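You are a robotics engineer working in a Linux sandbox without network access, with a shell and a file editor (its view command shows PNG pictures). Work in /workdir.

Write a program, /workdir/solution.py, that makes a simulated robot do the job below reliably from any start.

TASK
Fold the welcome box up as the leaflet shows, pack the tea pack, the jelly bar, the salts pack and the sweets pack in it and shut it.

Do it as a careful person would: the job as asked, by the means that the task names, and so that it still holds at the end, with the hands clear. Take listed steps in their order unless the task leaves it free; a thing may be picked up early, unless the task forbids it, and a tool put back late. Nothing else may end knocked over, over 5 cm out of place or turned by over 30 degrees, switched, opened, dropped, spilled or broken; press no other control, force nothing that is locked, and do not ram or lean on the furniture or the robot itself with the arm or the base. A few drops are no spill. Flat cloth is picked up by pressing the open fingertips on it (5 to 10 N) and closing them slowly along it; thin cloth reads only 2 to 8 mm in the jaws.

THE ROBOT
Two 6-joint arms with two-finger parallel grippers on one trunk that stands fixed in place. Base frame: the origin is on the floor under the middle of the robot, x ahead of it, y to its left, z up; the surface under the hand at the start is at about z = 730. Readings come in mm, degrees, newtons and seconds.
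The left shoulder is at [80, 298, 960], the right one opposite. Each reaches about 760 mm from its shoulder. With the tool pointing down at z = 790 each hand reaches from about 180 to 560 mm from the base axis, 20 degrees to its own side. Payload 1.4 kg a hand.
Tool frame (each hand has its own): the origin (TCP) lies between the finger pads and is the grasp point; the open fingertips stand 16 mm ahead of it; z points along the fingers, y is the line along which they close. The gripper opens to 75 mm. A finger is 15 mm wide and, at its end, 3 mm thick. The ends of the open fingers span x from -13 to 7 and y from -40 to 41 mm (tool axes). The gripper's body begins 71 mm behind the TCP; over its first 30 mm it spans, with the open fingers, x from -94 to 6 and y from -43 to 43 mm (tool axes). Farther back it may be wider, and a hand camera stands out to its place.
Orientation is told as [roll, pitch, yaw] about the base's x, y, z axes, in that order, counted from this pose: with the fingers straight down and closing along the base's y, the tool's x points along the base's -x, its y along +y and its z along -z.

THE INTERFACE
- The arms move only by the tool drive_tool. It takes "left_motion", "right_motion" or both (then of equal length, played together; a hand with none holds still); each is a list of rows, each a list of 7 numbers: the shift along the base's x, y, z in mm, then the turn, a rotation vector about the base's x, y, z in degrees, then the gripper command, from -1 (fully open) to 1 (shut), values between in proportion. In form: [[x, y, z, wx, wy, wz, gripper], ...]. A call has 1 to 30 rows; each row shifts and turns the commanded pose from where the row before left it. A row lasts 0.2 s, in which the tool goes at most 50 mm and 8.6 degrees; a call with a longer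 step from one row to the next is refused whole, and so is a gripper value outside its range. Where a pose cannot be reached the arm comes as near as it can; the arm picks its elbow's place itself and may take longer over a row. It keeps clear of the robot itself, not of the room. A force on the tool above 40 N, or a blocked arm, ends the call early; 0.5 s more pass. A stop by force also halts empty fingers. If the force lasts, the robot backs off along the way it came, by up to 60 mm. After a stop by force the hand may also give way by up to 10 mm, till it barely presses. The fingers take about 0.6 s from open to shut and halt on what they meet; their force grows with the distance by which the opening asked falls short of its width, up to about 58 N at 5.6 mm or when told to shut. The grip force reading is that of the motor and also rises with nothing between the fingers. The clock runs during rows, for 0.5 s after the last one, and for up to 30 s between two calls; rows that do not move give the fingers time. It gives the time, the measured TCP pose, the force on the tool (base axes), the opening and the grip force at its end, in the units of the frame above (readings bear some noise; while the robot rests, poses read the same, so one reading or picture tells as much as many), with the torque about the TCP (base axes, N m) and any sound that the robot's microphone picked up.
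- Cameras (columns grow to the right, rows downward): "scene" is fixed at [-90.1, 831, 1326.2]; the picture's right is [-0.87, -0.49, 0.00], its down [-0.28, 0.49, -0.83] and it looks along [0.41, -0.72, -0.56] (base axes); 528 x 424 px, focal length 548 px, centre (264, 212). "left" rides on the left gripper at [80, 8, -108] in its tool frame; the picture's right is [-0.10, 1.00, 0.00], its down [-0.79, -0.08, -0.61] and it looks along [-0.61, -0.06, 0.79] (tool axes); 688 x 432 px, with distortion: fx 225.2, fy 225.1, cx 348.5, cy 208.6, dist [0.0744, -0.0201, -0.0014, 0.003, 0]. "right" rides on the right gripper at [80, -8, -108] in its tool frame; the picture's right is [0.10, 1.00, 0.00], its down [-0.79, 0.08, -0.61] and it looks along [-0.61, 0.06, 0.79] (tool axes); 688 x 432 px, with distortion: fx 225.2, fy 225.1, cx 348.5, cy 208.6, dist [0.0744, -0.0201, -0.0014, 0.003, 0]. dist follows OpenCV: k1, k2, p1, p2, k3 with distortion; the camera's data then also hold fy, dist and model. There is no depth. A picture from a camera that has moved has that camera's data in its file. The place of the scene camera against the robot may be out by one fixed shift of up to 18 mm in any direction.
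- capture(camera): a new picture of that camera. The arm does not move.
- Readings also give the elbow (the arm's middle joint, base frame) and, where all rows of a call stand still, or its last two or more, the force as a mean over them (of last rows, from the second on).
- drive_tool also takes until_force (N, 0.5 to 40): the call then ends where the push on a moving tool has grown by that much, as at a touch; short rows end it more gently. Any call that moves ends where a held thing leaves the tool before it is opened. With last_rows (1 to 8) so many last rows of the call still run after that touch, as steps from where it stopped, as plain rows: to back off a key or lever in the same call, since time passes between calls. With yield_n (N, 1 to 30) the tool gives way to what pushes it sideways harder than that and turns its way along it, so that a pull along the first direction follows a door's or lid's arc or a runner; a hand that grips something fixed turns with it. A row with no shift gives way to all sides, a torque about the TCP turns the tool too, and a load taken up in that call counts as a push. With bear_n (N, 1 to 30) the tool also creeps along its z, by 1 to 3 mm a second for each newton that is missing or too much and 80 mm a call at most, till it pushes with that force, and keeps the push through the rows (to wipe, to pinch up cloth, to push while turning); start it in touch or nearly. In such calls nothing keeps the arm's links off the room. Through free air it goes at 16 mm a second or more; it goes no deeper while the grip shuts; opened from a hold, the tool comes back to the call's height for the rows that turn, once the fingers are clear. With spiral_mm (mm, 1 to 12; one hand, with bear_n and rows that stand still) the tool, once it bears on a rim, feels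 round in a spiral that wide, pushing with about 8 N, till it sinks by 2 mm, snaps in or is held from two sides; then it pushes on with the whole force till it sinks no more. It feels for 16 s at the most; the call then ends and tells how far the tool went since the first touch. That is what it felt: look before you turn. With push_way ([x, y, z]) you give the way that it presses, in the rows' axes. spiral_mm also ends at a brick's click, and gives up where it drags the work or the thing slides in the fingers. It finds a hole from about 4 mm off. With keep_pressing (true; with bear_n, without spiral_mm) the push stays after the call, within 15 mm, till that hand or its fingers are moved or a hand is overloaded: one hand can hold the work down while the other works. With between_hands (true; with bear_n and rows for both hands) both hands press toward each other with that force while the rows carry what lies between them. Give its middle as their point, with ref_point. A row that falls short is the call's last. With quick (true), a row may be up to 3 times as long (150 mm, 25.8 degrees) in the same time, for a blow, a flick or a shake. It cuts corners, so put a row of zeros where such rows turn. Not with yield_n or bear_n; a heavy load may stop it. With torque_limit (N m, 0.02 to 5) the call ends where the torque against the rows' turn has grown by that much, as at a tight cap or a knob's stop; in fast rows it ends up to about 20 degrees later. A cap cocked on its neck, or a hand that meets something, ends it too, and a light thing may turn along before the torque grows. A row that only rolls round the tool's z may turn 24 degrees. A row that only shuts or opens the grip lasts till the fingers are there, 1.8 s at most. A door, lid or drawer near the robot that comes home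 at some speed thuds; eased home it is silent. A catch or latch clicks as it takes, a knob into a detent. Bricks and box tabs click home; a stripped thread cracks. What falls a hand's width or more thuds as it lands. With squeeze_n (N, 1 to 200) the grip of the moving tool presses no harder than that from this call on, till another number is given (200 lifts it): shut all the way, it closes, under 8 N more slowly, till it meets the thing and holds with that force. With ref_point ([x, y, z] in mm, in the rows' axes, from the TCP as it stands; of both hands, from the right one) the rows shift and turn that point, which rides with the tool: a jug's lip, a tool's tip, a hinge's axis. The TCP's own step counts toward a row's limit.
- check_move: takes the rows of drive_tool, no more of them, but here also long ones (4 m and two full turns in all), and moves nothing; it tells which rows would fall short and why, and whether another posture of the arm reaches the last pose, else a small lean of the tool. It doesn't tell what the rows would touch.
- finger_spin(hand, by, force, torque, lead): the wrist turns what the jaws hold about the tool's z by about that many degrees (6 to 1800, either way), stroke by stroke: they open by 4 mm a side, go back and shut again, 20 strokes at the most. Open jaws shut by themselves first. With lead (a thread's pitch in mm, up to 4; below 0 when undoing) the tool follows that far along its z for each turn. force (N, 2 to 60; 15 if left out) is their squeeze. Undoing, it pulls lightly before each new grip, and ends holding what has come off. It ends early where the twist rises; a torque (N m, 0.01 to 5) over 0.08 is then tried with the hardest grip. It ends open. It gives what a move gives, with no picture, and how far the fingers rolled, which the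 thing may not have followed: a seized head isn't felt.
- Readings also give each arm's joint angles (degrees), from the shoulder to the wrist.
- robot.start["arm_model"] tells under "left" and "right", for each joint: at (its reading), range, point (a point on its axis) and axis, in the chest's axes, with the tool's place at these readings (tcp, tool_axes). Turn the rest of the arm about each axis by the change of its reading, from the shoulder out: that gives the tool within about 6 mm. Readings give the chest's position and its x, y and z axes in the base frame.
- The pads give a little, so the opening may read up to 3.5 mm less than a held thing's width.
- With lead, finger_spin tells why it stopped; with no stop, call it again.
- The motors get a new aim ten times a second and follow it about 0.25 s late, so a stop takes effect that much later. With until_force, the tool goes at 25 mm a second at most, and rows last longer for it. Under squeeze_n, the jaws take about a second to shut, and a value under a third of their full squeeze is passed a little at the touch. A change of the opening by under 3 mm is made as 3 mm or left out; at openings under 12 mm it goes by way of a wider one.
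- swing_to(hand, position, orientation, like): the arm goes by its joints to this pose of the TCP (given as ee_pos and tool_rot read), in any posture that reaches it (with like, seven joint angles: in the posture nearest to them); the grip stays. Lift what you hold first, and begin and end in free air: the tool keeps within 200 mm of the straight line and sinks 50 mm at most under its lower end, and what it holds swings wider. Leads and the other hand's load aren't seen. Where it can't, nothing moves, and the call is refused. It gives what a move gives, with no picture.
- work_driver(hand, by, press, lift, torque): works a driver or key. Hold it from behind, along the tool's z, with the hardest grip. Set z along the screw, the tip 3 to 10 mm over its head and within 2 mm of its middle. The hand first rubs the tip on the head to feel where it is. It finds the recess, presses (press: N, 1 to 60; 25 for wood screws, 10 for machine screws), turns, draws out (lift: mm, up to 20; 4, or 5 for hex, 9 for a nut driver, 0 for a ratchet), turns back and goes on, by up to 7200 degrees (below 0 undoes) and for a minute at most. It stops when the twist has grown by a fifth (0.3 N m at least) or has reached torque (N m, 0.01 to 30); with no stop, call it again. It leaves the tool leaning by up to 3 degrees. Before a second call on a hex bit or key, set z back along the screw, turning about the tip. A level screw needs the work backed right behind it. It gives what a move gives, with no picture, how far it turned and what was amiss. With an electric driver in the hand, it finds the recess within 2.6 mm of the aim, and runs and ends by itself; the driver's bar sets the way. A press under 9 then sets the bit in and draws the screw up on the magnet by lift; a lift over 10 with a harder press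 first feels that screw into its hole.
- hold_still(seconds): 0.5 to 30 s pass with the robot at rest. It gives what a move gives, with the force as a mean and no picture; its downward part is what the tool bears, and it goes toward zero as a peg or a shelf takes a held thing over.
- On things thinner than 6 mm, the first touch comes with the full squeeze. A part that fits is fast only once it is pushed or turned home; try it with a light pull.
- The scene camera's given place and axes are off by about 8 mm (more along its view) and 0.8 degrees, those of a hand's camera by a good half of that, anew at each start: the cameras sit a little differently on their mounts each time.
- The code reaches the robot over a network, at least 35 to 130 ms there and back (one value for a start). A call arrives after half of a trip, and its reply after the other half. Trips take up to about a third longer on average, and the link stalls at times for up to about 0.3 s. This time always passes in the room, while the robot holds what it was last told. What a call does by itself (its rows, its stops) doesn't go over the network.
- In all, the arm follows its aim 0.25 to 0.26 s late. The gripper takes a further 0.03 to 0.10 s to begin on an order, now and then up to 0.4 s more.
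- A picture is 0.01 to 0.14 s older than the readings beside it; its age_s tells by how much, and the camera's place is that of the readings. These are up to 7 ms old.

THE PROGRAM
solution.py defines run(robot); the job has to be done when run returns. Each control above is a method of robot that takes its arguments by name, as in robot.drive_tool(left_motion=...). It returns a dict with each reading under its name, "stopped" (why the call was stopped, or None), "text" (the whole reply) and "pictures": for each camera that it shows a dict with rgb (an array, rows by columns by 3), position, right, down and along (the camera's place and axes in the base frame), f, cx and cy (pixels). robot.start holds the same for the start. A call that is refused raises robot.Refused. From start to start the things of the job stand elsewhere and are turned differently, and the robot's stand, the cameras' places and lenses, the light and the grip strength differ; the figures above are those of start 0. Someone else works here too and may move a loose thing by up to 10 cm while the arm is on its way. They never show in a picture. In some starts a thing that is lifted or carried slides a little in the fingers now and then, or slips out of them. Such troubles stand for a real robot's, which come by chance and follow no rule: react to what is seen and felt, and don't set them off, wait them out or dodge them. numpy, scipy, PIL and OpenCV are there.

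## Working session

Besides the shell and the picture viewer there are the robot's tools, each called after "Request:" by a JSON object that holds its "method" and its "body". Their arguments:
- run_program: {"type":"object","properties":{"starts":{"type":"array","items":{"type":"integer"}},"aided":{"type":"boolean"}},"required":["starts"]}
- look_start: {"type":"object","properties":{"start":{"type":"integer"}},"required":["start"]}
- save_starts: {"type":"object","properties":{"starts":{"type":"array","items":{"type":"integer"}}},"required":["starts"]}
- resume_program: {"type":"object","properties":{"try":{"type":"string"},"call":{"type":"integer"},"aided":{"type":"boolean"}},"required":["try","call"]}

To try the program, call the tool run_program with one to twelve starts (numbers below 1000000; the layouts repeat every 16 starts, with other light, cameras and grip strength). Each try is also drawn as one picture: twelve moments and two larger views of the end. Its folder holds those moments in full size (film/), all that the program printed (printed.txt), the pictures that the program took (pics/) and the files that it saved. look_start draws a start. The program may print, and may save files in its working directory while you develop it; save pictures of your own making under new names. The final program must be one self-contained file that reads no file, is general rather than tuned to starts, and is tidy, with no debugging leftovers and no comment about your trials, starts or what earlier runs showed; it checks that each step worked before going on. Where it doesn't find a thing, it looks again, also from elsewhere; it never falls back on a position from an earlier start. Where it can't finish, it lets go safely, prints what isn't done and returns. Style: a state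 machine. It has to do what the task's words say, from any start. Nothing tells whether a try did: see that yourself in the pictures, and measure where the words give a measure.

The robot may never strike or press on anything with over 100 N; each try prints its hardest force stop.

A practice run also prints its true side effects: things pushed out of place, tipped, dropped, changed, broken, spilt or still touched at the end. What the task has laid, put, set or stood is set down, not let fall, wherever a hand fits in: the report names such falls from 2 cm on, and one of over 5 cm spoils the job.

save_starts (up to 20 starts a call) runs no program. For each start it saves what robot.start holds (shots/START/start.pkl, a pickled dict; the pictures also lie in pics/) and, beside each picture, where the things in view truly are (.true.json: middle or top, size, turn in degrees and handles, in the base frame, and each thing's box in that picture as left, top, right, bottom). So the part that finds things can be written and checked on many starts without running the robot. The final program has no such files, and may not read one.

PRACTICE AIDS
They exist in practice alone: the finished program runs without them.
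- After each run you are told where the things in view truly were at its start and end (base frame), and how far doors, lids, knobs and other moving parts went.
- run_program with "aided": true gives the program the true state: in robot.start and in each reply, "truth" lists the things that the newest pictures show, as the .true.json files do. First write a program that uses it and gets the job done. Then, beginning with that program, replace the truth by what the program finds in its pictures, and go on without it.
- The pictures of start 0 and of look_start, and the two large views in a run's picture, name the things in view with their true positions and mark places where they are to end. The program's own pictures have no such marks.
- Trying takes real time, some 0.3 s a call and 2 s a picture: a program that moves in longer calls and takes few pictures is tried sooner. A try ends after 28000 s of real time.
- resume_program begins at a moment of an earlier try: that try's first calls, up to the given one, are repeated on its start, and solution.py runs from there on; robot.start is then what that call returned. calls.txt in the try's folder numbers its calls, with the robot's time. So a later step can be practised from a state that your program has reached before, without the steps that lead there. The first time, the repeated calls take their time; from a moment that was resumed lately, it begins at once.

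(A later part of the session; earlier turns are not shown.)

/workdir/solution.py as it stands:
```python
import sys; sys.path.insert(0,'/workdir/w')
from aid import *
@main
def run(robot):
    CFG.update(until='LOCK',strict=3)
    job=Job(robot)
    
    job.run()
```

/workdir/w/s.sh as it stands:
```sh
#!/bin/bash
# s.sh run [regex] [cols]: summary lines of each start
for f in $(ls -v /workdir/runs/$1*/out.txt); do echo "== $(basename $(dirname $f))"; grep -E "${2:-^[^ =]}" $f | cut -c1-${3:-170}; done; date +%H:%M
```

Request:
{"method": "run_program", "body": {"starts": [0,1,7,10], "aided": true}}

```text
start 0: the program ran to its end; ended at 437 s after 277 calls; force stops 0; side effects: none; picture: runs/077_start0/film.png
truly, at the start (base frame, mm): welcome box middle [411.0, 125.0, 731.0], turned -92.0 degrees; tea pack middle [513.0, 364.0, 738.0], turned 137.0 degrees; welcome box inside top [415.0, 125.0, 732.0], turned -92.0 degrees; jelly bar middle [364.0, 502.0, 738.0], turned -44.0 degrees; salts pack middle [617.0, -112.0, 738.0], turned -129.0 degrees; sweets pack middle [275.0, -58.0, 738.0], turned 57.0 degrees; welcome box right front ear middle [323.0, 13.0, 731.0], turned to -0.0 degrees (shut 90.0, open 0.0); welcome box right wall top middle [405.0, -28.0, 731.0], turned to 0.0 degrees (shut 90.0, open 0.0); welcome box right outer wall middle [406.0, 3.0, 731.0], turned to 0.0 degrees (shut 90.0, open 0.0); welcome box right inner wall middle [403.0, -58.0, 731.0], turned to 0.0 degrees (shut 90.0, open 0.0); welcome box front wall middle [327.0, 128.0, 731.0], turned to 0.0 degrees (shut 90.0, open 0.0); welcome box left front ear middle [333.0, 244.0, 731.0], turned to -0.0 degrees (shut 90.0, open 0.0); welcome box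 left wall top middle [417.0, 277.0, 731.0], turned to 0.0 degrees (shut 90.0, open 0.0); welcome box left outer wall middle [416.0, 247.0, 731.0], turned to -0.0 degrees (shut 90.0, open 0.0); welcome box left inner wall middle [419.0, 308.0, 731.0], turned to 0.0 degrees (shut 90.0, open 0.0); welcome box right back ear middle [489.0, 6.0, 731.0], turned to 0.0 degrees (shut 90.0, open 0.0)
truly, at the end (base frame, mm): welcome box middle [380.0, -4.0, 731.0], turned -93.0 degrees; tea pack middle [486.0, 408.0, 738.0], turned 180.0 degrees; welcome box inside top [384.0, -4.0, 732.0], turned -93.0 degrees; jelly bar middle [364.0, 502.0, 738.0], turned -44.0 degrees; salts pack middle [486.0, -332.0, 738.0], turned -111.0 degrees; sweets pack middle [367.0, -334.0, 738.0], turned 70.0 degrees; welcome box left inner wall middle [388.0, 160.0, 786.0], turned to 1.1 degrees (shut 90.0, open 0.0); welcome box right inner wall middle [371.0, -167.0, 788.0], turned to 1.1 degrees (shut 90.0, open 0.0); welcome box left wall top middle [387.0, 136.0, 767.0], turned to 1.1 degrees (shut 90.0, open 0.0); welcome box right wall top middle [372.0, -144.0, 768.0], turned to 1.0 degrees (shut 90.0, open 0.0); welcome box left outer wall middle [385.0, 112.0, 748.0], turned to 37.3 degrees (shut 90.0, open 0.0); welcome box right outer wall middle [374.0, -120.0, 749.0], turned to 38.6 degrees (shut 90.0, open 0.0); welcome box left front ear middle [341.0, 92.0, 765.0], turned to 82.6 degrees (shut 90.0, open 0.0); welcome box right front ear middle [331.0, -97.0, 765.0], turned to 80.7 degrees (shut 90.0, open 0.0); welcome box left back ear middle [433.0, 89.0, 767.0], turned to 79.1 degrees (shut 90.0, open 0.0); welcome box right back ear middle [424.0, -102.0, 767.0],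 turned to 80.1 degrees (shut 90.0, open 0.0)
truly, parts that move: welcome box right front ear turns from 90 (shut) to 0 (open) degrees: -0 at the start, -4.8 to 145.1 on the way, 80.7 at the end; welcome box right wall top turns from 90 (shut) to 0 (open) degrees: 0 at the start, -0.7 to 6.2 on the way, 1 at the end; welcome box right outer wall turns from 90 (shut) to 0 (open) degrees: 0 at the start, -2.7 to 83.5 on the way, 38.6 at the end; welcome box right inner wall turns from 90 (shut) to 0 (open) degrees: 0 at the start, -0.5 to 5.7 on the way, 1.1 at the end; welcome box front wall turns from 90 (shut) to 0 (open) degrees: 0 at the start, 0 to 141.5 on the way, 68.1 at the end; welcome box left front ear turns from 90 (shut) to 0 (open) degrees: -0 at the start, -4.2 to 148.9 on the way, 82.6 at the end; welcome box left wall top turns from 90 (shut) to 0 (open) degrees: 0 at the start, -0.3 to 6.1 on the way, 1.1 at the end; welcome box left outer wall turns from 90 (shut) to 0 (open) degrees: -0 at the start, -0 to 81.7 on the way, 37.3 at the end

start 1: the program ran to its end; ended at 166 s after 133 calls; force stops 0; side effects: none; picture: runs/077_start1/film.png
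truly, at the start (base frame, mm): welcome box middle [313.0, 71.0, 731.0], turned -112.0 degrees; tea pack middle [283.0, 348.0, 738.0], turned 120.0 degrees; welcome box inside top [317.0, 70.0, 732.0], turned -112.0 degrees; jelly bar middle [399.0, 442.0, 738.0], turned -157.0 degrees; salts pack middle [315.0, -234.0, 738.0], turned -178.0 degrees; sweets pack middle [516.0, -223.0, 738.0], turned 165.0 degrees; welcome box right wall top middle [257.0, -71.0, 731.0], turned to 0.0 degrees (shut 90.0, open 0.0); welcome box right inner wall middle [246.0, -99.0, 731.0], turned to 0.0 degrees (shut 90.0, open 0.0); welcome box right outer wall middle [269.0, -42.0, 731.0], turned to -0.0 degrees (shut 90.0, open 0.0); welcome box left front ear middle [278.0, 209.0, 731.0], turned to -0.0 degrees (shut 90.0, open 0.0); welcome box right back ear middle [348.0, -67.0, 731.0], turned to 0.0 degrees (shut 90.0, open 0.0); welcome box left outer wall middle [358.0, 185.0, 731.0], turned to -0.0 degrees (shut 90.0, open 0.0); welcome box front wall middle [235.0, 102.0, 731.0], turned to 0.0 degrees (shut 90.0, open 0.0); welcome box right front ear middle [194.0, -6.0, 731.0], turned to -0.0 degrees (shut 90.0, open 0.0); welcome box left wall top middle [369.0, 213.0, 731.0], turned to 0.0 degrees (shut 90.0, open 0.0); welcome box left inner wall middle [380.0, 241.0, 731.0], turned to 0.0 degrees (shut 90.0, open 0.0)
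truly, at the end (base frame, mm): welcome box middle [335.0, 19.0, 731.0], turned -85.0 degrees; tea pack middle [283.0, 348.0, 738.0], turned 120.0 degrees; welcome box inside top [339.0, 20.0, 732.0], turned -85.0 degrees; jelly bar middle [399.0, 442.0, 738.0], turned -157.0 degrees; salts pack middle [372.0, -315.0, 738.0], turned 93.0 degrees; sweets pack middle [496.0, -311.0, 738.0], turned 93.0 degrees; welcome box left inner wall middle [319.0, 202.0, 731.0], turned to 0.1 degrees (shut 90.0, open 0.0); welcome box right inner wall middle [351.0, -163.0, 731.0], turned to 0.0 degrees (shut 90.0, open 0.0); welcome box left wall top middle [322.0, 172.0, 731.0], turned to -0.0 degrees (shut 90.0, open 0.0); welcome box right wall top middle [348.0, -133.0, 731.0], turned to -0.0 degrees (shut 90.0, open 0.0); welcome box left outer wall middle [324.0, 141.0, 731.0], turned to 0.0 degrees (shut 90.0, open 0.0); welcome box right outer wall middle [345.0, -102.0, 731.0], turned to 0.1 degrees (shut 90.0, open 0.0); welcome box left front ear middle [242.0, 127.0, 731.0], turned to 0.0 degrees (shut 90.0, open 0.0); welcome box right front ear middle [262.0, -103.0, 731.0], turned to 0.2 degrees (shut 90.0, open 0.0); welcome box right back ear middle [427.0, -89.0, 731.0], turned to 0.0 degrees (shut 90.0, open 0.0); welcome box left back ear middle [408.0, 141.0, 731.0], turned to 0.1 degrees (shut 90.0, open 0.0)
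truly, parts that move: welcome box right wall top turns from 90 (shut) to 0 (open) degrees: 0 at the start, -0.3 to 0 on the way, -0 at the end; welcome box right inner wall turns from 90 (shut) to 0 (open) degrees: 0 at the start, 0 to 0.3 on the way, 0 at the end; welcome box right outer wall turns from 90 (shut) to 0 (open) degrees: -0 at the start, -0 to 0.2 on the way, 0.1 at the end; welcome box left front ear turns from 90 (shut) to 0 (open) degrees: -0 at the start, -0 to -0 on the way, 0 at the end; welcome box right back ear turns from 90 (shut) to 0 (open) degrees: 0 at the start, 0 to 1.5 on the way, 0 at the end; welcome box left outer wall turns from 90 (shut) to 0 (open) degrees: -0 at the start, -0.1 to 0.1 on the way, 0 at the end; welcome box front wall turns from 90 (shut) to 0 (open) degrees: 0 at the start, 0 to 0.1 on the way, 0.1 at the end; welcome box right front ear turns from 90 (shut) to 0 (open) degrees: -0 at the start, -0 to 0.2 on the way, 0.2 at the end

start 7: the program ran to its end; ended at 498 s after 337 calls; force stops 0; side effects: none; picture: runs/077_start7/film.png
truly, at the start (base frame, mm): welcome box middle [502.0, 32.0, 731.0], turned 141.0 degrees; tea pack middle [462.0, 402.0, 738.0], turned 25.0 degrees; welcome box inside top [500.0, 29.0, 732.0], turned 141.0 degrees; jelly bar middle [400.0, 323.0, 738.0], turned -5.0 degrees; salts pack middle [472.0, -335.0, 738.0], turned 140.0 degrees; sweets pack middle [268.0, -239.0, 738.0], turned 69.0 degrees; welcome box right inner wall middle [359.0, 146.0, 731.0], turned to 0.0 degrees (shut 90.0, open 0.0); welcome box right lid wing middle [314.0, -34.0, 731.0], turned to 0.0 degrees (shut 90.0, open 0.0); welcome box right wall top middle [383.0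, 127.0, 731.0], turned to 0.0 degrees (shut 90.0, open 0.0); welcome box tuck flap middle [348.0, -162.0, 731.0], turned to -0.0 degrees (shut 90.0, open 0.0); welcome box lid middle [398.0, -99.0, 731.0], turned to -0.0 degrees (shut 90.0, open 0.0); welcome box right outer wall middle [407.0, 108.0, 731.0], turned to -0.0 degrees (shut 90.0, open 0.0); welcome box right front ear middle [464.0, 169.0, 731.0], turned to -0.0 degrees (shut 90.0, open 0.0); welcome box right back ear middle [360.0, 39.0, 731.0], turned to 0.0 degrees (shut 90.0, open 0.0); welcome box back wall middle [450.0, -34.0, 731.0], turned to -0.0 degrees (shut 90.0, open 0.0); welcome box left lid wing middle [480.0, -167.0, 731.0], turned to 0.0 degrees (shut 90.0, open 0.0)
truly, at the end (base frame, mm): welcome box middle [364.0, -7.0, 731.0], turned -95.0 degrees; tea pack middle [462.0, 402.0, 738.0], turned 25.0 degrees; welcome box inside top [368.0, -8.0, 732.0], turned -95.0 degrees; jelly bar middle [400.0, 323.0, 738.0], turned -5.0 degrees; salts pack middle [472.0, -335.0, 738.0], turned 140.0 degrees; sweets pack middle [352.0, -379.0, 738.0], turned 69.0 degrees; welcome box right inner wall middle [352.0, -165.0, 793.0], turned to 1.1 degrees (shut 90.0, open 0.0); welcome box left inner wall middle [378.0, 158.0, 783.0], turned to 0.9 degrees (shut 90.0, open 0.0); welcome box right wall top middle [353.0, -144.0, 771.0], turned to 1.1 degrees (shut 90.0, open 0.0); welcome box left wall top middle [376.0, 134.0, 765.0], turned to 0.1 degrees (shut 90.0, open 0.0); welcome box right outer wall middle [355.0, -121.0, 750.0], turned to 42.7 degrees (shut 90.0, open 0.0); welcome box left outer wall middle [374.0, 109.0, 748.0], turned to 35.4 degrees (shut 90.0, open 0.0); welcome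 box right front ear middle [312.0, -97.0, 766.0], turned to 83.6 degrees (shut 90.0, open 0.0); welcome box left front ear middle [327.0, 90.0, 766.0], turned to 82.9 degrees (shut 90.0, open 0.0); welcome box right back ear middle [405.0, -106.0, 766.0], turned to 80.6 degrees (shut 90.0, open 0.0); welcome box left back ear middle [421.0, 86.0, 766.0], turned to 75.0 degrees (shut 90.0, open 0.0)
truly, parts that move: welcome box right inner wall turns from 90 (shut) to 0 (open) degrees: 0 at the start, -1.6 to 6.1 on the way, 1.1 at the end; welcome box right lid wing turns from 90 (shut) to 0 (open) degrees: 0 at the start, -34.7 to 0.2 on the way, -16.9 at the end; welcome box right wall top turns from 90 (shut) to 0 (open) degrees: 0 at the start, -1.8 to 6.6 on the way, 1.1 at the end; welcome box tuck flap turns from 90 (shut) to 0 (open) degrees: -0 at the start, -0 to -0 on the way, -0 at the end; welcome box lid turns from 90 (shut) to 0 (open) degrees: -0 at the start, -5.5 to -0 on the way, -0.5 at the end; welcome box right outer wall turns from 90 (shut) to 0 (open) degrees: -0 at the start, -4.8 to 90.8 on the way, 42.7 at the end; welcome box right front ear turns from 90 (shut) to 0 (open) degrees: -0 at the start, -5.5 to 150 on the way, 83.6 at the end; welcome box right back ear turns from 90 (shut) to 0 (open) degrees: 0 at the start, -3.5 to 144.7 on the way, 80.6 at the end

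start 10: the program ran to its end; ended at 539 s after 335 calls; force stops 0; side effects: none; picture: runs/077_start10/film.png
truly, at the start (base frame, mm): welcome box middle [368.0, 86.0, 731.0], turned -69.0 degrees; tea pack middle [548.0, 254.0, 740.0], turned 82.0 degrees; welcome box inside top [372.0, 87.0, 732.0], turned -69.0 degrees; jelly bar middle [429.0, 415.0, 738.0], turned -15.0 degrees; salts pack middle [515.0, -172.0, 738.0], turned -79.0 degrees; sweets pack middle [362.0, -226.0, 738.0], turned 6.0 degrees; welcome box right front ear middle [332.0, -52.0, 731.0], turned to -0.0 degrees (shut 90.0, open 0.0); welcome box left wall top middle [313.0, 228.0, 731.0], turned to -0.0 degrees (shut 90.0, open 0.0); welcome box left inner wall middle [303.0, 257.0, 731.0], turned to -0.0 degrees (shut 90.0, open 0.0); welcome box left outer wall middle [324.0, 200.0, 731.0], turned to 0.0 degrees (shut 90.0, open 0.0); welcome box front wall middle [290.0, 56.0, 731.0], turned to 0.0 degrees (shut 90.0, open 0.0); welcome box left back ear middle [404.0, 223.0, 731.0], turned to 0.0 degrees (shut 90.0, open 0.0); welcome box left front ear middle [249.0, 164.0, 731.0], turned to -0.0 degrees (shut 90.0, open 0.0); welcome box right outer wall middle [412.0, -28.0, 731.0], turned to -0.0 degrees (shut 90.0, open 0.0); welcome box right wall top middle [423.0, -57.0, 731.0], turned to -0.0 degrees (shut 90.0, open 0.0); welcome box right inner wall middle [434.0, -85.0, 731.0], turned to -0.0 degrees (shut 90.0, open 0.0)
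truly, at the end (base frame, mm): welcome box middle [377.0, 7.0, 731.0], turned -89.0 degrees; tea pack middle [432.0, 338.0, 738.0], turned 1.0 degrees; welcome box inside top [381.0, 7.0, 732.0], turned -89.0 degrees; jelly bar middle [429.0, 415.0, 738.0], turned -15.0 degrees; salts pack middle [498.0, -321.0, 738.0], turned -88.0 degrees; sweets pack middle [376.0, -326.0, 738.0], turned -88.0 degrees; welcome box right inner wall middle [379.0, -154.0, 789.0], turned to 1.1 degrees (shut 90.0, open 0.0); welcome box left inner wall middle [375.0, 172.0, 786.0], turned to 0.8 degrees (shut 90.0, open 0.0); welcome box right wall top middle [379.0, -132.0, 769.0], turned to 1.0 degrees (shut 90.0, open 0.0); welcome box left wall top middle [376.0, 148.0, 767.0], turned to 0.8 degrees (shut 90.0, open 0.0); welcome box right outer wall middle [378.0, -108.0, 749.0], turned to 39.9 degrees (shut 90.0, open 0.0); welcome box left outer wall middle [376.0, 124.0, 748.0], turned to 37.0 degrees (shut 90.0, open 0.0); welcome box right front ear middle [333.0, -89.0, 766.0], turned to 78.8 degrees (shut 90.0, open 0.0); welcome box left front ear middle [331.0, 100.0, 766.0], turned to 83.7 degrees (shut 90.0, open 0.0); welcome box right back ear middle [427.0, -87.0, 767.0], turned to 81.2 degrees (shut 90.0, open 0.0); welcome box left back ear middle [425.0, 104.0, 766.0], turned to 77.5 degrees (shut 90.0, open 0.0)
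truly, parts that move: welcome box right front ear turns from 90 (shut) to 0 (open) degrees: -0 at the start, -2.4 to 141.7 on the way, 78.8 at the end; welcome box left wall top turns from 90 (shut) to 0 (open) degrees: -0 at the start, -0.1 to 5.3 on the way, 0.8 at the end; welcome box left inner wall turns from 90 (shut) to 0 (open) degrees: -0 at the start, -0 to 4.9 on the way, 0.8 at the end; welcome box left outer wall turns from 90 (shut) to 0 (open) degrees: 0 at the start, 0 to 80.7 on the way, 37 at the end; welcome box front wall turns from 90 (shut) to 0 (open) degrees: 0 at the start, 0 to 141.3 on the way, 65.5 at the end; welcome box left back ear turns from 90 (shut) to 0 (open) degrees: 0 at the start, -4.2 to 138.4 on the way, 77.5 at the end; welcome box left front ear turns from 90 (shut) to 0 (open) degrees: -0 at the start, -1.3 to 150.1 on the way, 83.7 at the end; welcome box right outer wall turns from 90 (shut) to 0 (open) degrees: -0 at the start, -3.1 to 85.8 on the way, 39.9 at the end
```

```bash
cd /workdir; bash w/s.sh 077 '^[^ =]|LOST|~' 200 | grep -v ' look '
```

```text
== 077_start0
# SURVEY 0-6 t=6 B(411 125 0)-2 
# CLEAR 6-21 t=26 B(411 125 0)-2 
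# CLEAR 21-32 t=42 B(411 125 0)-2 
# CLEAR 32-47 t=60 B(411 125 0)-2 
# ALIGN 47-61 t=73 B(393 25 0)4 
# ALIGN 61-75 t=85 B(389 6 0)4 
# ALIGN 75-85 t=95 B(389 6 0)4 
= 119 review 0.56  err (-3 5 0) BW~76/nan RBE~12/nan RLW~-12/-12
# BACK_WALL 85-121 t=159 B(376 0 0)27 RBE=10 RLW=-12
= 159 review 0.65  err (-3 7 0) FW~46/nan BW~72/nan RFE~18/17
# FRONT_WALL 121-161 t=222 B(405 3 0)-1 RFE=17 RLW=-12
= 175 review 0.64  err (-2 4 0) FW~83/nan BW~69/nan RFE~8/8
# FRONT_WALL 161-177 t=255 B(387 -8 0)-10 RFE=8 RLW=-12
= 211 review 0.73  err (-3 6 0) FW~72/nan BW~60/nan RFE~82/81 RBE~80/80
# EARS 177-213 t=315 B(379 -4 0)-3 RBE=80 RFE=81
= 233 review 0.76  err (-3 4 0) FW~69/nan BW~59/nan LFE~83/83 LBE~78/79
# EARS 213-235 t=363 B(379 -4 0)-3 LBE=79 LFE=83 RBE=80 RFE=81
= 254 review 0.75  err (-1 3 0) FW~69/nan BW~60/nan LOW~39/38
# SIDE_WALLS 235-256 t=400 B(379 -5 0)-3 LBE=79 LFE=83 LOW=38 RBE=80 RFE=81
= 275 review 0.73  err (0 4 0) FW~69/nan BW~60/nan ROW~40/39
# SIDE_WALLS 256-277 t=437 B(380 -4 0)-3 LBE=79 LFE=83 LOW=37 RBE=80 RFE=81 ROW=39
== 077_start1
# SURVEY 0-6 t=6 B(313 71 0)-22 
# CLEAR 6-20 t=26 B(313 71 0)-22 
# CLEAR 20-32 t=42 B(313 71 0)-22 
!! 45 slide:82  (1 1 4) (-2 1 4) row 10 (row 10: the arm would meet the robot's body; short by 7.0 mm and 1.0 degrees)
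While sliding the blank into reach: a pose was out of reach
# ALIGN 32-49 t=61 B(329 35 0)-5 
# SURVEY 49-55 t=68 B(329 35 0)-5 
!! 68 slide:82  (1 1 2) (-1 1 2) row 5 (row 5: the arm would meet the robot's body; short by 5.0 mm and 1.0 degrees)
While sliding the blank into reach: a pose was out of reach
# ALIGN 55-72 t=87 B(335 27 0)0 
# SURVEY 72-78 t=93 B(335 27 0)0 
# ALIGN 78-92 t=105 B(336 18 0)4 
# ALIGN 92-102 t=116 B(336 18 0)4 
While folding up the back wall: the finger doesn't catch the edge
= 131 review 0.68  err (-2 -9 -2) RBE~-3/0
# BACK_WALL 102-133 t=166 B(335 19 0)5 
== 077_start7
# SURVEY 0-6 t=6 B(502 32 0)-129 
# CLEAR 6-19 t=24 B(502 32 0)-129 
# ALIGN 19-33 t=39 B(402 2 0)-126 
# ALIGN 33-47 t=56 B(409 1 0)-88 
# ALIGN 47-61 t=71 B(393 4 0)-49 
# ALIGN 61-75 t=87 B(425 -9 0)-20 
# ALIGN 75-89 t=101 B(423 -9 0)-13 
# ALIGN 89-103 t=113 B(415 -8 0)-8 
# ALIGN 103-117 t=125 B(404 -7 0)-5 
# ALIGN 117-131 t=137 B(395 -6 0)-2 
# ALIGN 131-141 t=149 B(395 -6 0)-2 
= 176 review 0.55  err (4 7 1) BW~76/nan RBE~13/nan RLW~-16/-17
# BACK_WALL 141-178 t=216 B(369 -4 0)27 RBE=10 RLW=-17
!! 206 lift_by_ear:63 stopped in row 4 (right hand): the held thing left the tool; the comma (1 -1 0) (-1 0 1) 
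= 218 review 0.70  err (2 8 1) FW~45/nan BW~71/nan RFE~19/18
# FRONT_WALL 178-220 t=281 B(397 0 0)-4 RFE=18 RLW=-17
= 234 review 0.63  err (4 7 1) FW~83/nan BW~69/nan RFE~8/7
# FRONT_WALL 220-236 t=314 B(378 -12 0)-11 RFE=7 RLW=-17
= 270 review 0.70  err (2 9 1) FW~71/nan BW~60/nan RFE~84/84 RBE~79/81
# EARS 236-272 t=374 B(364 -6 0)-4 RBE=81 RFE=84
= 292 review 0.77  err (3 7 2) FW~67/nan BW~60/nan LFE~83/83 LBE~76/75
# EARS 272-294 t=422 B(364 -6 0)-5 LBE=75 LFE=83 RBE=81 RFE=84
= 314 review 0.75  err (4 6 1) FW~67/nan BW~60/nan LOW~37/36
# SIDE_WALLS 294-316 t=460 B(364 -8 0)-5 LBE=75 LFE=83 LOW=36 RBE=80 RFE=83
= 335 review 0.73  err (4 7 2) FW~66/nan BW~61/nan ROW~44/43
# SIDE_WALLS 316-337 t=498 B(364 -7 0)-5 LBE=75 LFE=83 LOW=35 RBE=81 RFE=84 ROW=43
== 077_start10
# SURVEY 0-6 t=6 B(368 86 0)21 
# CLEAR 6-19 t=26 B(369 86 0)21 
!! 27 set_aside:107 stopped in row 10 (right hand): the held thing left the tool; the comm (0 -1 0) (0 -1 0) 
While clearing the packs from around the blank: the pack isn't in the fingers
# CLEAR 19-32 t=46 B(369 86 0)21 
# SURVEY 32-38 t=53 B(369 86 0)21 
# CLEAR 38-51 t=71 B(369 86 0)21 
# CLEAR 51-64 t=86 B(369 86 0)21 
# ALIGN 64-78 t=99 B(372 25 0)11 
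# ALIGN 78-92 t=111 B(367 12 0)9 
# ALIGN 92-102 t=122 B(367 12 0)9 
While folding up the back wall: the finger doesn't catch the edge
= 131 review 0.60  err (-9 -7 -1) FW~-3/nan
# BACK_WALL 102-133 t=173 B(365 15 0)10 
= 173 review 0.60  err (-3 -7 -1) BW~75/nan RBE~13/nan RLW~-8/-7
# BACK_WALL 133-175 t=248 B(373 -4 0)33 RLW=-7
!! 203 lift_by_ear:63 stopped in row 3 (right hand): the held thing left the tool; the comma (0 0 0) (0 0 0) 
= 215 review 0.74  err (-6 -7 -2) FW~46/nan BW~71/nan RFE~20/18
# FRONT_WALL 175-217 t=319 B(416 14 0)-2 RFE=18 RLW=-7
= 231 review 0.74  err (-4 -8 -1) FW~82/nan BW~68/nan RFE~7/6
# FRONT_WALL 217-233 t=352 B(385 5 0)-7 RFE=6 RLW=-8
= 267 review 0.73  err (-8 -4 -2) FW~74/nan BW~57/nan RFE~86/79 RBE~82/81
# EARS 233-269 t=412 B(377 7 0)1 RBE=81 RFE=79
= 290 review 0.77  err (-7 -5 -2) FW~68/nan BW~59/nan LFE~85/84 LBE~78/78
# EARS 269-292 t=462 B(377 7 0)1 LBE=78 LFE=84 RBE=81 RFE=79
= 312 review 0.78  err (-5 -7 -1) FW~67/nan BW~59/nan LOW~39/37
# SIDE_WALLS 292-314 t=501 B(377 7 0)0 LBE=78 LFE=84 LOW=37 RBE=81 RFE=79
= 333 review 0.78  err (-4 -6 -2) FW~67/nan BW~60/nan ROW~42/40
# SIDE_WALLS 314-335 t=539 B(377 7 0)1 LBE=78 LFE=84 LOW=37 RBE=81 RFE=79 ROW=40
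16:44
```

```bash
cd /workdir; cat > w/f.sh <<'E'
#!/bin/bash
# f.sh run a b [cols]: log lines of calls a..b
awk -v a=$2 -v b=$3 '/^  spot/ && on {print} /^(  |!! )[0-9]/ {n=($1=="!!")?$2:$1; on=(n>=a && n<=b); if(on) print}' /workdir/runs/$1/out.txt | sed -E "s/ ($5)=-?[0-9]+//g; s/ +$//" | cut -c1-${4:-150}; echo
E
bash w/f.sh 077_start1 107 119; bash w/f.sh 077_start10 107 119;  bash w/f.sh 077_start10 146 158; bash w/f.sh 077_start7 93 100;  bash w/f.sh 077_start7 110 113
```

```text
  107 pry_up:20 r(94 181 96) e(1 -1 1) F(-2 -1 0) w60.1 B(336 18 0)4
  108 pry_up:22 r(93 152 29) e(0 -1 -1) F(0 -1 0) w60.1 B(336 18 0)4
  109 pry_up:23 look r d (1 -1 1) err (-5 -12 -2)
  110 pry_up:24 r(97 136 -2) e(4 4 -2) F(0 -4 0) w60.5 B(336 19 0)5
  111 pry_up:26 r(98 136 -1) e(5 4 -1) F(1 -5 0) w60.5 B(336 19 0)5
  112 pry_up:27 r(101 109 16) e(6 32 6) F(0 1 0) w60.1 B(336 19 0)5
  113 pry_up:33 r(80 83 37) e(0 -2 -2) F(1 0 -1) w60.1 B(336 19 0)5
  114 pry_up:22 r(94 150 32) e(1 0 2) F(-1 -1 0) w60.1 B(336 19 0)5
  115 pry_up:23 look r d (0 1 0) err (-4 -13 -2)
  116 pry_up:24 r(101 134 -2) e(8 6 -2) F(2 -4 0) w60.5 B(336 19 0)5
  117 pry_up:26 r(96 115 0) e(2 25 0) F(0 0 -1) w60.1 B(336 19 0)5
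  118 pry_up:27 r(102 110 17) e(8 31 7) F(1 1 -1) w60.1 B(336 19 0)5
  119 pry_up:33 r(81 83 37) e(-1 0 -3) F(-1 0 1) w60.1 B(336 19 0)5

  107 pry_up:20 r(94 184 97) e(1 -3 2) F(-2 -1 0) w60.2 B(366 13 0)9
  108 pry_up:22 r(95 153 31) e(2 -3 1) F(-3 -1 0) w60.2 B(366 13 0)9
  109 pry_up:23 look r d (1 -2 1) err (-7 -8 -2)
  110 pry_up:24 r(93 136 -2) e(0 4 -2) F(2 -4 1) w60.8 B(366 13 0)9
  111 pry_up:26 r(93 136 -2) e(0 4 -2) F(1 -4 0) w60.8 B(366 13 0)9
  112 pry_up:27 r(98 110 16) e(1 31 6) F(1 0 -1) w60.2 B(367 14 0)9
  113 pry_up:33 r(77 84 38) e(0 -1 -1) F(1 0 -1) w60.2 B(367 14 0)9
  114 pry_up:22 r(93 150 32) e(-1 1 2) F(-2 -1 0) w60.2 B(367 14 0)9
  115 pry_up:23 look r d (-1 1 0) err (-7 -9 -1)
  116 pry_up:24 r(95 133 -2) e(2 7 -2) F(1 -4 0) w60.8 B(367 14 0)9
  117 pry_up:26 r(96 134 -2) e(2 6 -2) F(2 -4 0) w60.8 B(367 14 0)9
  118 pry_up:27 r(98 113 15) e(2 28 5) F(1 2 -1) w60.2 B(367 15 0)10
  119 pry_up:33 r(75 86 36) e(-3 0 -2) F(0 0 -1) w60.2 B(367 15 0)10

  146 pry_up:23 look r d (-1 1 -1) err (-8 -8 -1)
  147 pry_up:24 r(101 132 -3) e(6 9 -3) F(-2 -5 1) w61.4 B(365 16 0)10
  148 pry_up:26 r(101 133 0) e(7 8 0) F(1 -3 1) w61.2 B(365 16 0)10
  149 pry_up:27 r(97 110 16) e(-1 31 6) F(0 0 0) w61.0 B(365 16 0)10
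  150 pry_up:33 r(76 84 38) e(-1 -2 -1) F(-1 0 0) w61.0 B(365 16 0)10
  151 pry_up:22 r(92 151 32) e(-1 0 2) F(-3 -1 0) w61.0 B(365 16 0)10
  152 pry_up:23 look r d (0 0 0) err (-8 -8 -1)
  153 pry_up:24 r(93 133 -3) e(-1 6 -3) F(1 -3 1) w61.4 B(365 16 0)10
  154 pry_up:26 r(93 133 1) e(-1 6 1) F(-3 -5 1) w61.2 B(365 16 0)11 RBE=6
  155 pry_up:27 r(93 133 10) e(-1 8 0) F(1 -2 0) w61.2 B(365 16 0)11 RBE=13
  156 pry_up:30 r(79 132 3) e(0 9 3) F(1 -2 1) w61.2 B(365 16 0)11 RBE=13
  157 lift_by_ear:56 r(79 115 6) e(1 -1 2) F(-1 -1 0) w61.2 B(366 16 0)11 RBE=23
  158 lift_by_ear:62 r(87 105 12) e(1 0 2) F(0 -1 0) w4.4 B(366 16 0)11 RBE=38

  93 slide:69 l(-10 182 112) e(-1 -2 2) F(-1 1 0) | r(-9 181 107) e(2 3 -3) F(1 0 0) B(423 -9 0)-13
  94 slide:71 look l d (0 -2 1) err (-1 7 1)
  95 slide:71 look r d (-1 0 0) err (-1 7 1)
  96 slide:73 l(-9 183 27) e(0 -3 2) F(-1 0 2) | r(-8 182 24) e(3 2 -2) F(0 1 0) B(423 -9 0)-13
  97 slide:74 l(-15 184 -2) e(-5 0 -3) F(1 -1 2) | r(-9 184 0) e(1 1 -1) F(0 0 6) B(423 -9 0)-13
  98 slide:82 l(-15 188 -3) e(-5 3 -4) F(3 0 2) | r(-11 183 0) e(-1 2 -1) F(-3 0 7) B(414 -8 0)-9
  99 slide:85 l(-14 187 -2) e(-4 6 -4) F(1 1 5) | r(-10 185 0) e(-3 1 -2) F(-2 1 5) B(415 -8 0)-8
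  100 slide:86 l(-17 187 105) e(-3 0 -2) F(0 -1 0) | r(-9 183 107) e(1 2 -3) F(0 -1 -1) B(415 -8 0)-8

  110 slide:73 l(-9 184 26) e(1 -1 1) F(0 0 0) | r(-9 183 24) e(1 2 -2) F(0 -1 1) B(415 -8 0)-8
  111 slide:74 l(-14 185 -2) e(-4 1 -3) F(1 -1 2) | r(-9 185 -1) e(1 0 -2) F(0 0 5) B(415 -8 0)-8
  112 slide:82 l(-13 187 -3) e(-4 2 -4) F(2 0 2) | r(-10 184 0) e(0 1 -2) F(-1 0 2) B(404 -6 0)-5
  113 slide:85 l(-13 187 -3) e(-3 4 -4) F(3 0 4) | r(-10 185 0) e(-1 1 -2) F(-2 1 1) B(404 -7 0)-5
```

```bash
cd /workdir; ls; wc -l src/*.py; cat w/go.sh; cat src/a_geometry.py src/b_carton.py
```

```text
pics
runs
shots
solution.py
src
src_old
start0
w
  122 src/a_geometry.py
  112 src/b_carton.py
  401 src/c_vision.py
  219 src/d_motion.py
   84 src/e_things.py
   87 src/f_hold.py
  129 src/g_walls.py
  139 src/h_sides.py
  135 src/i_packing.py
  111 src/j_lid.py
  341 src/k_job.py
 1880 total
#!/bin/bash
# go.sh UNTIL [strict] [run call]
cat > /workdir/solution.py <<EOF
import sys; sys.path.insert(0,'/workdir/w')
from aid import *
@main
def run(robot):
    CFG.update(until='$1',strict=${2:-0})
    job=$([ -n "$3" ] && echo "resume(robot,'$3',$4)" || echo "Job(robot)")
    $5
    job.run()
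EOF
import re
from collections import Counter
from enum import Enum
from itertools import pairwise, product

import cv2
import numpy as np
from scipy import ndimage
from scipy.optimize import least_squares
from scipy.spatial.distance import cdist
from scipy.spatial.transform import Rotation

LEFT, RIGHT = 1, -1
SIDES = (LEFT, RIGHT)
FRONT, BACK = -1, 1
NAME = {LEFT: "left", RIGHT: "right"}
X, Y, Z = np.eye(3)
TABLE = 730.0
TOOL_DOWN = np.diag([-1.0, 1.0, -1.0])


class Trouble(Exception):
    """The job can't be finished."""


class Interrupted(Exception):
    """A step went wrong and has to be begun anew."""


# ----------------------------------------------------------------------------- geometry

def vec(*values):
    return np.array(values, float)


def sind(angle):
    return np.sin(np.radians(angle))


def cosd(angle):
    return np.cos(np.radians(angle))


def wrap(angle, period=360.0):
    return (angle + period / 2) % period - period / 2


def turn(vector):
    """Rotation matrix of a rotation vector in degrees."""
    return cv2.Rodrigues(np.radians(np.asarray(vector, float)))[0]


def turn_vector(matrix):
    return Rotation.from_matrix(matrix).as_rotvec(degrees=True)


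def attitude(yaw=0.0, pitch=0.0, ahead=0.0, out=0.0):
    """Axes of the left tool: pitched toward its camera, turned by yaw, then leaning to +x and +y."""
    return turn((-out, ahead, 0)) @ turn(yaw * Z) @ turn(-pitch * Y) @ TOOL_DOWN


# ----------------------------------------------------------------------------- arm

JOINTS = [0, 1, 3, 4, 5, 6]
STRAIGHTEST = 36    # with the elbow straighter than this, its reading can't be trusted
OPEN = 75.0
TIP, MID, HEEL = vec(6.5, 0, 14.5), vec(-1, 0, 14.5), vec(-8.5, 0, 14.5)    # across the end of a finger
PAD, SEEN_TIP, CAMERA = vec(-1, 0, 11), vec(7, 0, 12.5), vec(80, 0, -108)
STIFFNESS = np.radians(vec(80, 80, 80, 10, 10, 10)) * 1000


class Arm:
    """Kinematics of one arm, its latest readings and what it was last told."""

    def __init__(self, side, start):
        self.side, self.name = side, NAME[side]
        model, chest = start["arm_model"][self.name], np.array(start["chest position"])
        self.zero = np.array(model["at"])[JOINTS]
        self.limits = np.array(model["range"], float)[JOINTS]
        self.limits[2, 0] = STRAIGHTEST
        self.points = np.array(model["point"])[JOINTS] + chest
        axes = np.array(model["axis"])[JOINTS]
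        self.axes = axes / np.linalg.norm(axes, axis=1)[:, None]
        self.home = np.array(model["tcp"]) + chest
        self.home_axes = Rotation.from_matrix(np.array(model["tool_axes"]).T).as_matrix()
        self.read(start)
        self.told, self.told_width = self.pose, self.width

    def read(self, reply):
        self.joints = np.array(reply[self.name + "_joint angles"])[JOINTS]
        angles = Rotation.from_euler("xyz", reply[self.name + "_tool_rot"], degrees=True)
        self.pose = np.array(reply[self.name + "_ee_pos"]), angles.as_matrix() @ TOOL_DOWN
        self.force = np.array(reply[self.name + "_contact_force"])
        self.width = reply[self.name + "_gripper_width"]

    def chain(self, joints):
        """TCP, tool axes, and the axis and a point of each joint."""
        frame, shift, axes, points = np.eye(3), np.zeros(3), [], []
        for axis, point, angle in zip(self.axes, self.points, joints - self.zero):
            axes.append(frame @ axis)
            points.append(frame @ point + shift)
            frame = frame @ turn(axis * angle)
            shift = points[-1] - frame @ point
        return frame @ self.home + shift, frame @ self.home_axes, np.array(axes), np.array(points)

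    def solve(self, tcp, frame, joints):
        """Joint angles for a pose, from a nearby guess, and how far they miss it."""
        weight = vec(1, 1, 1, 3, 3, 3)
        for _ in range(40):
            at, at_frame, axes, points = self.chain(joints)
            miss = np.r_[tcp - at, turn_vector(frame @ at_frame.T)] * weight
            if np.abs(miss).max() < 0.1:
                break
            jac = np.vstack([np.radians(np.cross(axes, at - points)).T, axes.T]) * weight[:, None]
            step = np.linalg.solve(jac.T @ jac + 0.05 * np.eye(6), jac.T @ miss)
            joints = np.clip(joints + step * min(1, 20 / np.abs(step).max()), *self.limits.T)
        return joints, np.linalg.norm(miss)

    def sag_levers(self, joints):
        """Level distance (in units of 100 mm) of the hand's weight from each joint's axis."""
        tcp, frame, axes, points = self.chain(joints)
        return np.sum(np.cross(tcp + frame @ vec(-35, 0, -110) - points, -Z) * axes, axis=1) / 100


# ----------------------------------------------------------------------------- the carton

CARD = 1.6
BASE_X, BASE_Y, WALL = 56.0, 93.0, 57.0


def both_halves(half):
    return half + [(x, -y) for x, y in reversed(half)]


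def die_line():
    """name: (parent, point on its crease, direction away from the crease, outline), all as lying flat.

    The carton's frame lies in the middle of its base, x toward the lid and y to the left.
    """
    panels = {
        "base": (None, None, None, both_halves([(-56, 93), (56, 93)])),
        "front": ("base", (-56, 0), -X, both_halves([(-112.7, 11), (-112.7, 90.5), (-56, 90.5)])),
        "back": ("base", (56, 0), X, both_halves([(56, 90.5), (113, 90.5)])),
        "lid": ("back", (113, 0), X, both_halves([(113, 85), (222.6, 85)])),
        "tuck": ("lid", (222.6, 0), X, both_halves([(222.6, 80.3), (255, 80.3), (265, 77.6), (272.6, 70), (275.3, 60)])),
    }
    ear = [(58, 90.5), (61, 140.5), (95.7, 140.5), (109.7, 116), (111.7, 90.5)]
    for side in SIDES:
        for name, parent, crease, outline in (
            ("front ear", "front", 90.5, [(-x, y) for x, y in ear]),
            ("back ear", "back", 90.5, ear),
            ("wing", "lid", 85, [(116, 85), (117, 92), (121, 100), (128, 109), (140, 119.5), (161, 132.8),
                                 (202.3, 132.8), (219, 85)]),
            ("outer", "base", 93, [(-56, 93), (-56, 150), (56, 150), (56, 93)]),
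            ("top", ("outer", side), 150, [(-53, 150), (-53, 155), (53, 155), (53, 150)]),
            ("inner", ("top", side), 155, [(-53, 155), (-50, 209), (-18, 209), (18, 209), (50, 209), (53, 155)]),
        ):
            panels[name, side] = (parent, (0, side * crease), side * Y, [(x, side * y) for x, y in outline])
    return panels


PANELS = die_line()
CREASES = [name for name in PANELS if name != "base"]
OUTLINES = [np.array([(*corner, 0) for corner in panel[3]], float) for panel in PANELS.values()]
OUTLINE_SPANS = list(pairwise(np.cumsum([0] + [len(outline) for outline in OUTLINES])))


def lineage(name):
    return [] if name == "base" else lineage(PANELS[name][0]) + [name]


def fold(place, angles):
    """Frame (axes, origin) of each panel, for a carton at place = (x, y, z, yaw)."""
    frames = {"base": (turn(place[3] * Z), place[:3])}
    for name, angle in zip(CREASES, angles):
        parent, point, away, _ = PANELS[name]
        axes, origin = frames[parent]
        point, bend = vec(*point, 0), turn(vec(away[1], -away[0], 0) * angle)
        frames[name] = axes @ bend, origin + axes @ (point - bend @ point)
    return frames


def crease_line(frames, name):
    _, point, away, _ = PANELS[name]
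    axes, origin = frames[name]
    return axes @ np.cross(away, Z), origin + axes @ vec(*point, 0)


def edge_samples(step=4.0):
    """Points along all edges: their panel, place, outward direction, and whether the edge is a cut one."""
    rows = []
    for index, (name, (_, _, _, outline)) in enumerate(PANELS.items()):
        corners = np.array(outline, float)
        for a, b in zip(corners, np.roll(corners, -1, axis=0)):
            length = np.linalg.norm(b - a)
            along = (b - a) / length
            normal = vec(along[1], -along[0])
            normal *= np.sign(normal @ (a - corners.mean(axis=0)))
            for distance in np.arange(2.5, length - 2.4, step):
                point = a + along * distance
                if name == "front" and point[0] < -100 and abs(point[1]) < 13:
                    continue
                if name[0] == "inner" and abs(point[1]) > 208 and 16 < abs(point[0]) < 41:
                    continue
                rows.append((index, *point, *normal, 0))
    for x in (-37, -33, -29, -25, -21, 21, 25, 29, 33, 37):
        for side in SIDES:
            rows += [(0, x, side * 85, 0, side, 1), (0, x, side * 89.5, 0, -side, 1)]
    rows = np.array(rows)
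    flat = np.zeros(len(rows))
    return rows[:, 0].astype(int), np.c_[rows[:, 1:3], flat], np.c_[rows[:, 3:5], flat], rows[:, 5] > 0


EDGE_PANEL, EDGE_POINT, EDGE_NORMAL, EDGE_SLOT = edge_samples()
MOVED_BY = np.array([[crease in lineage(name) for crease in CREASES] for name in PANELS])


def first_hit(frames, eye, points, skip=None):
    """How far along the rays from eye to points the nearest panel lies (1 = at the point, inf = none)."""
    nearest = np.full(len(points), np.inf)
    for index, (name, (_, _, _, outline)) in enumerate(PANELS.items()):
        axes, origin = frames[name]
        start, rays = (eye - origin) @ axes, (points - eye) @ axes
        share = -start[2] / np.where(np.abs(rays[:, 2]) < 1e-9, 1e-9, rays[:, 2])
        spots = start[:2] + rays[:, :2] * share[:, None]
        corners = np.array(outline, float)
        sides = np.roll(corners, -1, axis=0) - corners
        offsets = spots[:, None] - corners
        sense = sides[:, 0] * offsets[..., 1] - sides[:, 1] * offsets[..., 0]
        inside = ((sense >= 0).all(axis=1) | (sense <= 0).all(axis=1)) & (share > 0)
        if skip is not None:
            inside &= skip != index
        nearest = np.where(inside, np.minimum(nearest, share), nearest)
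    return nearest
```

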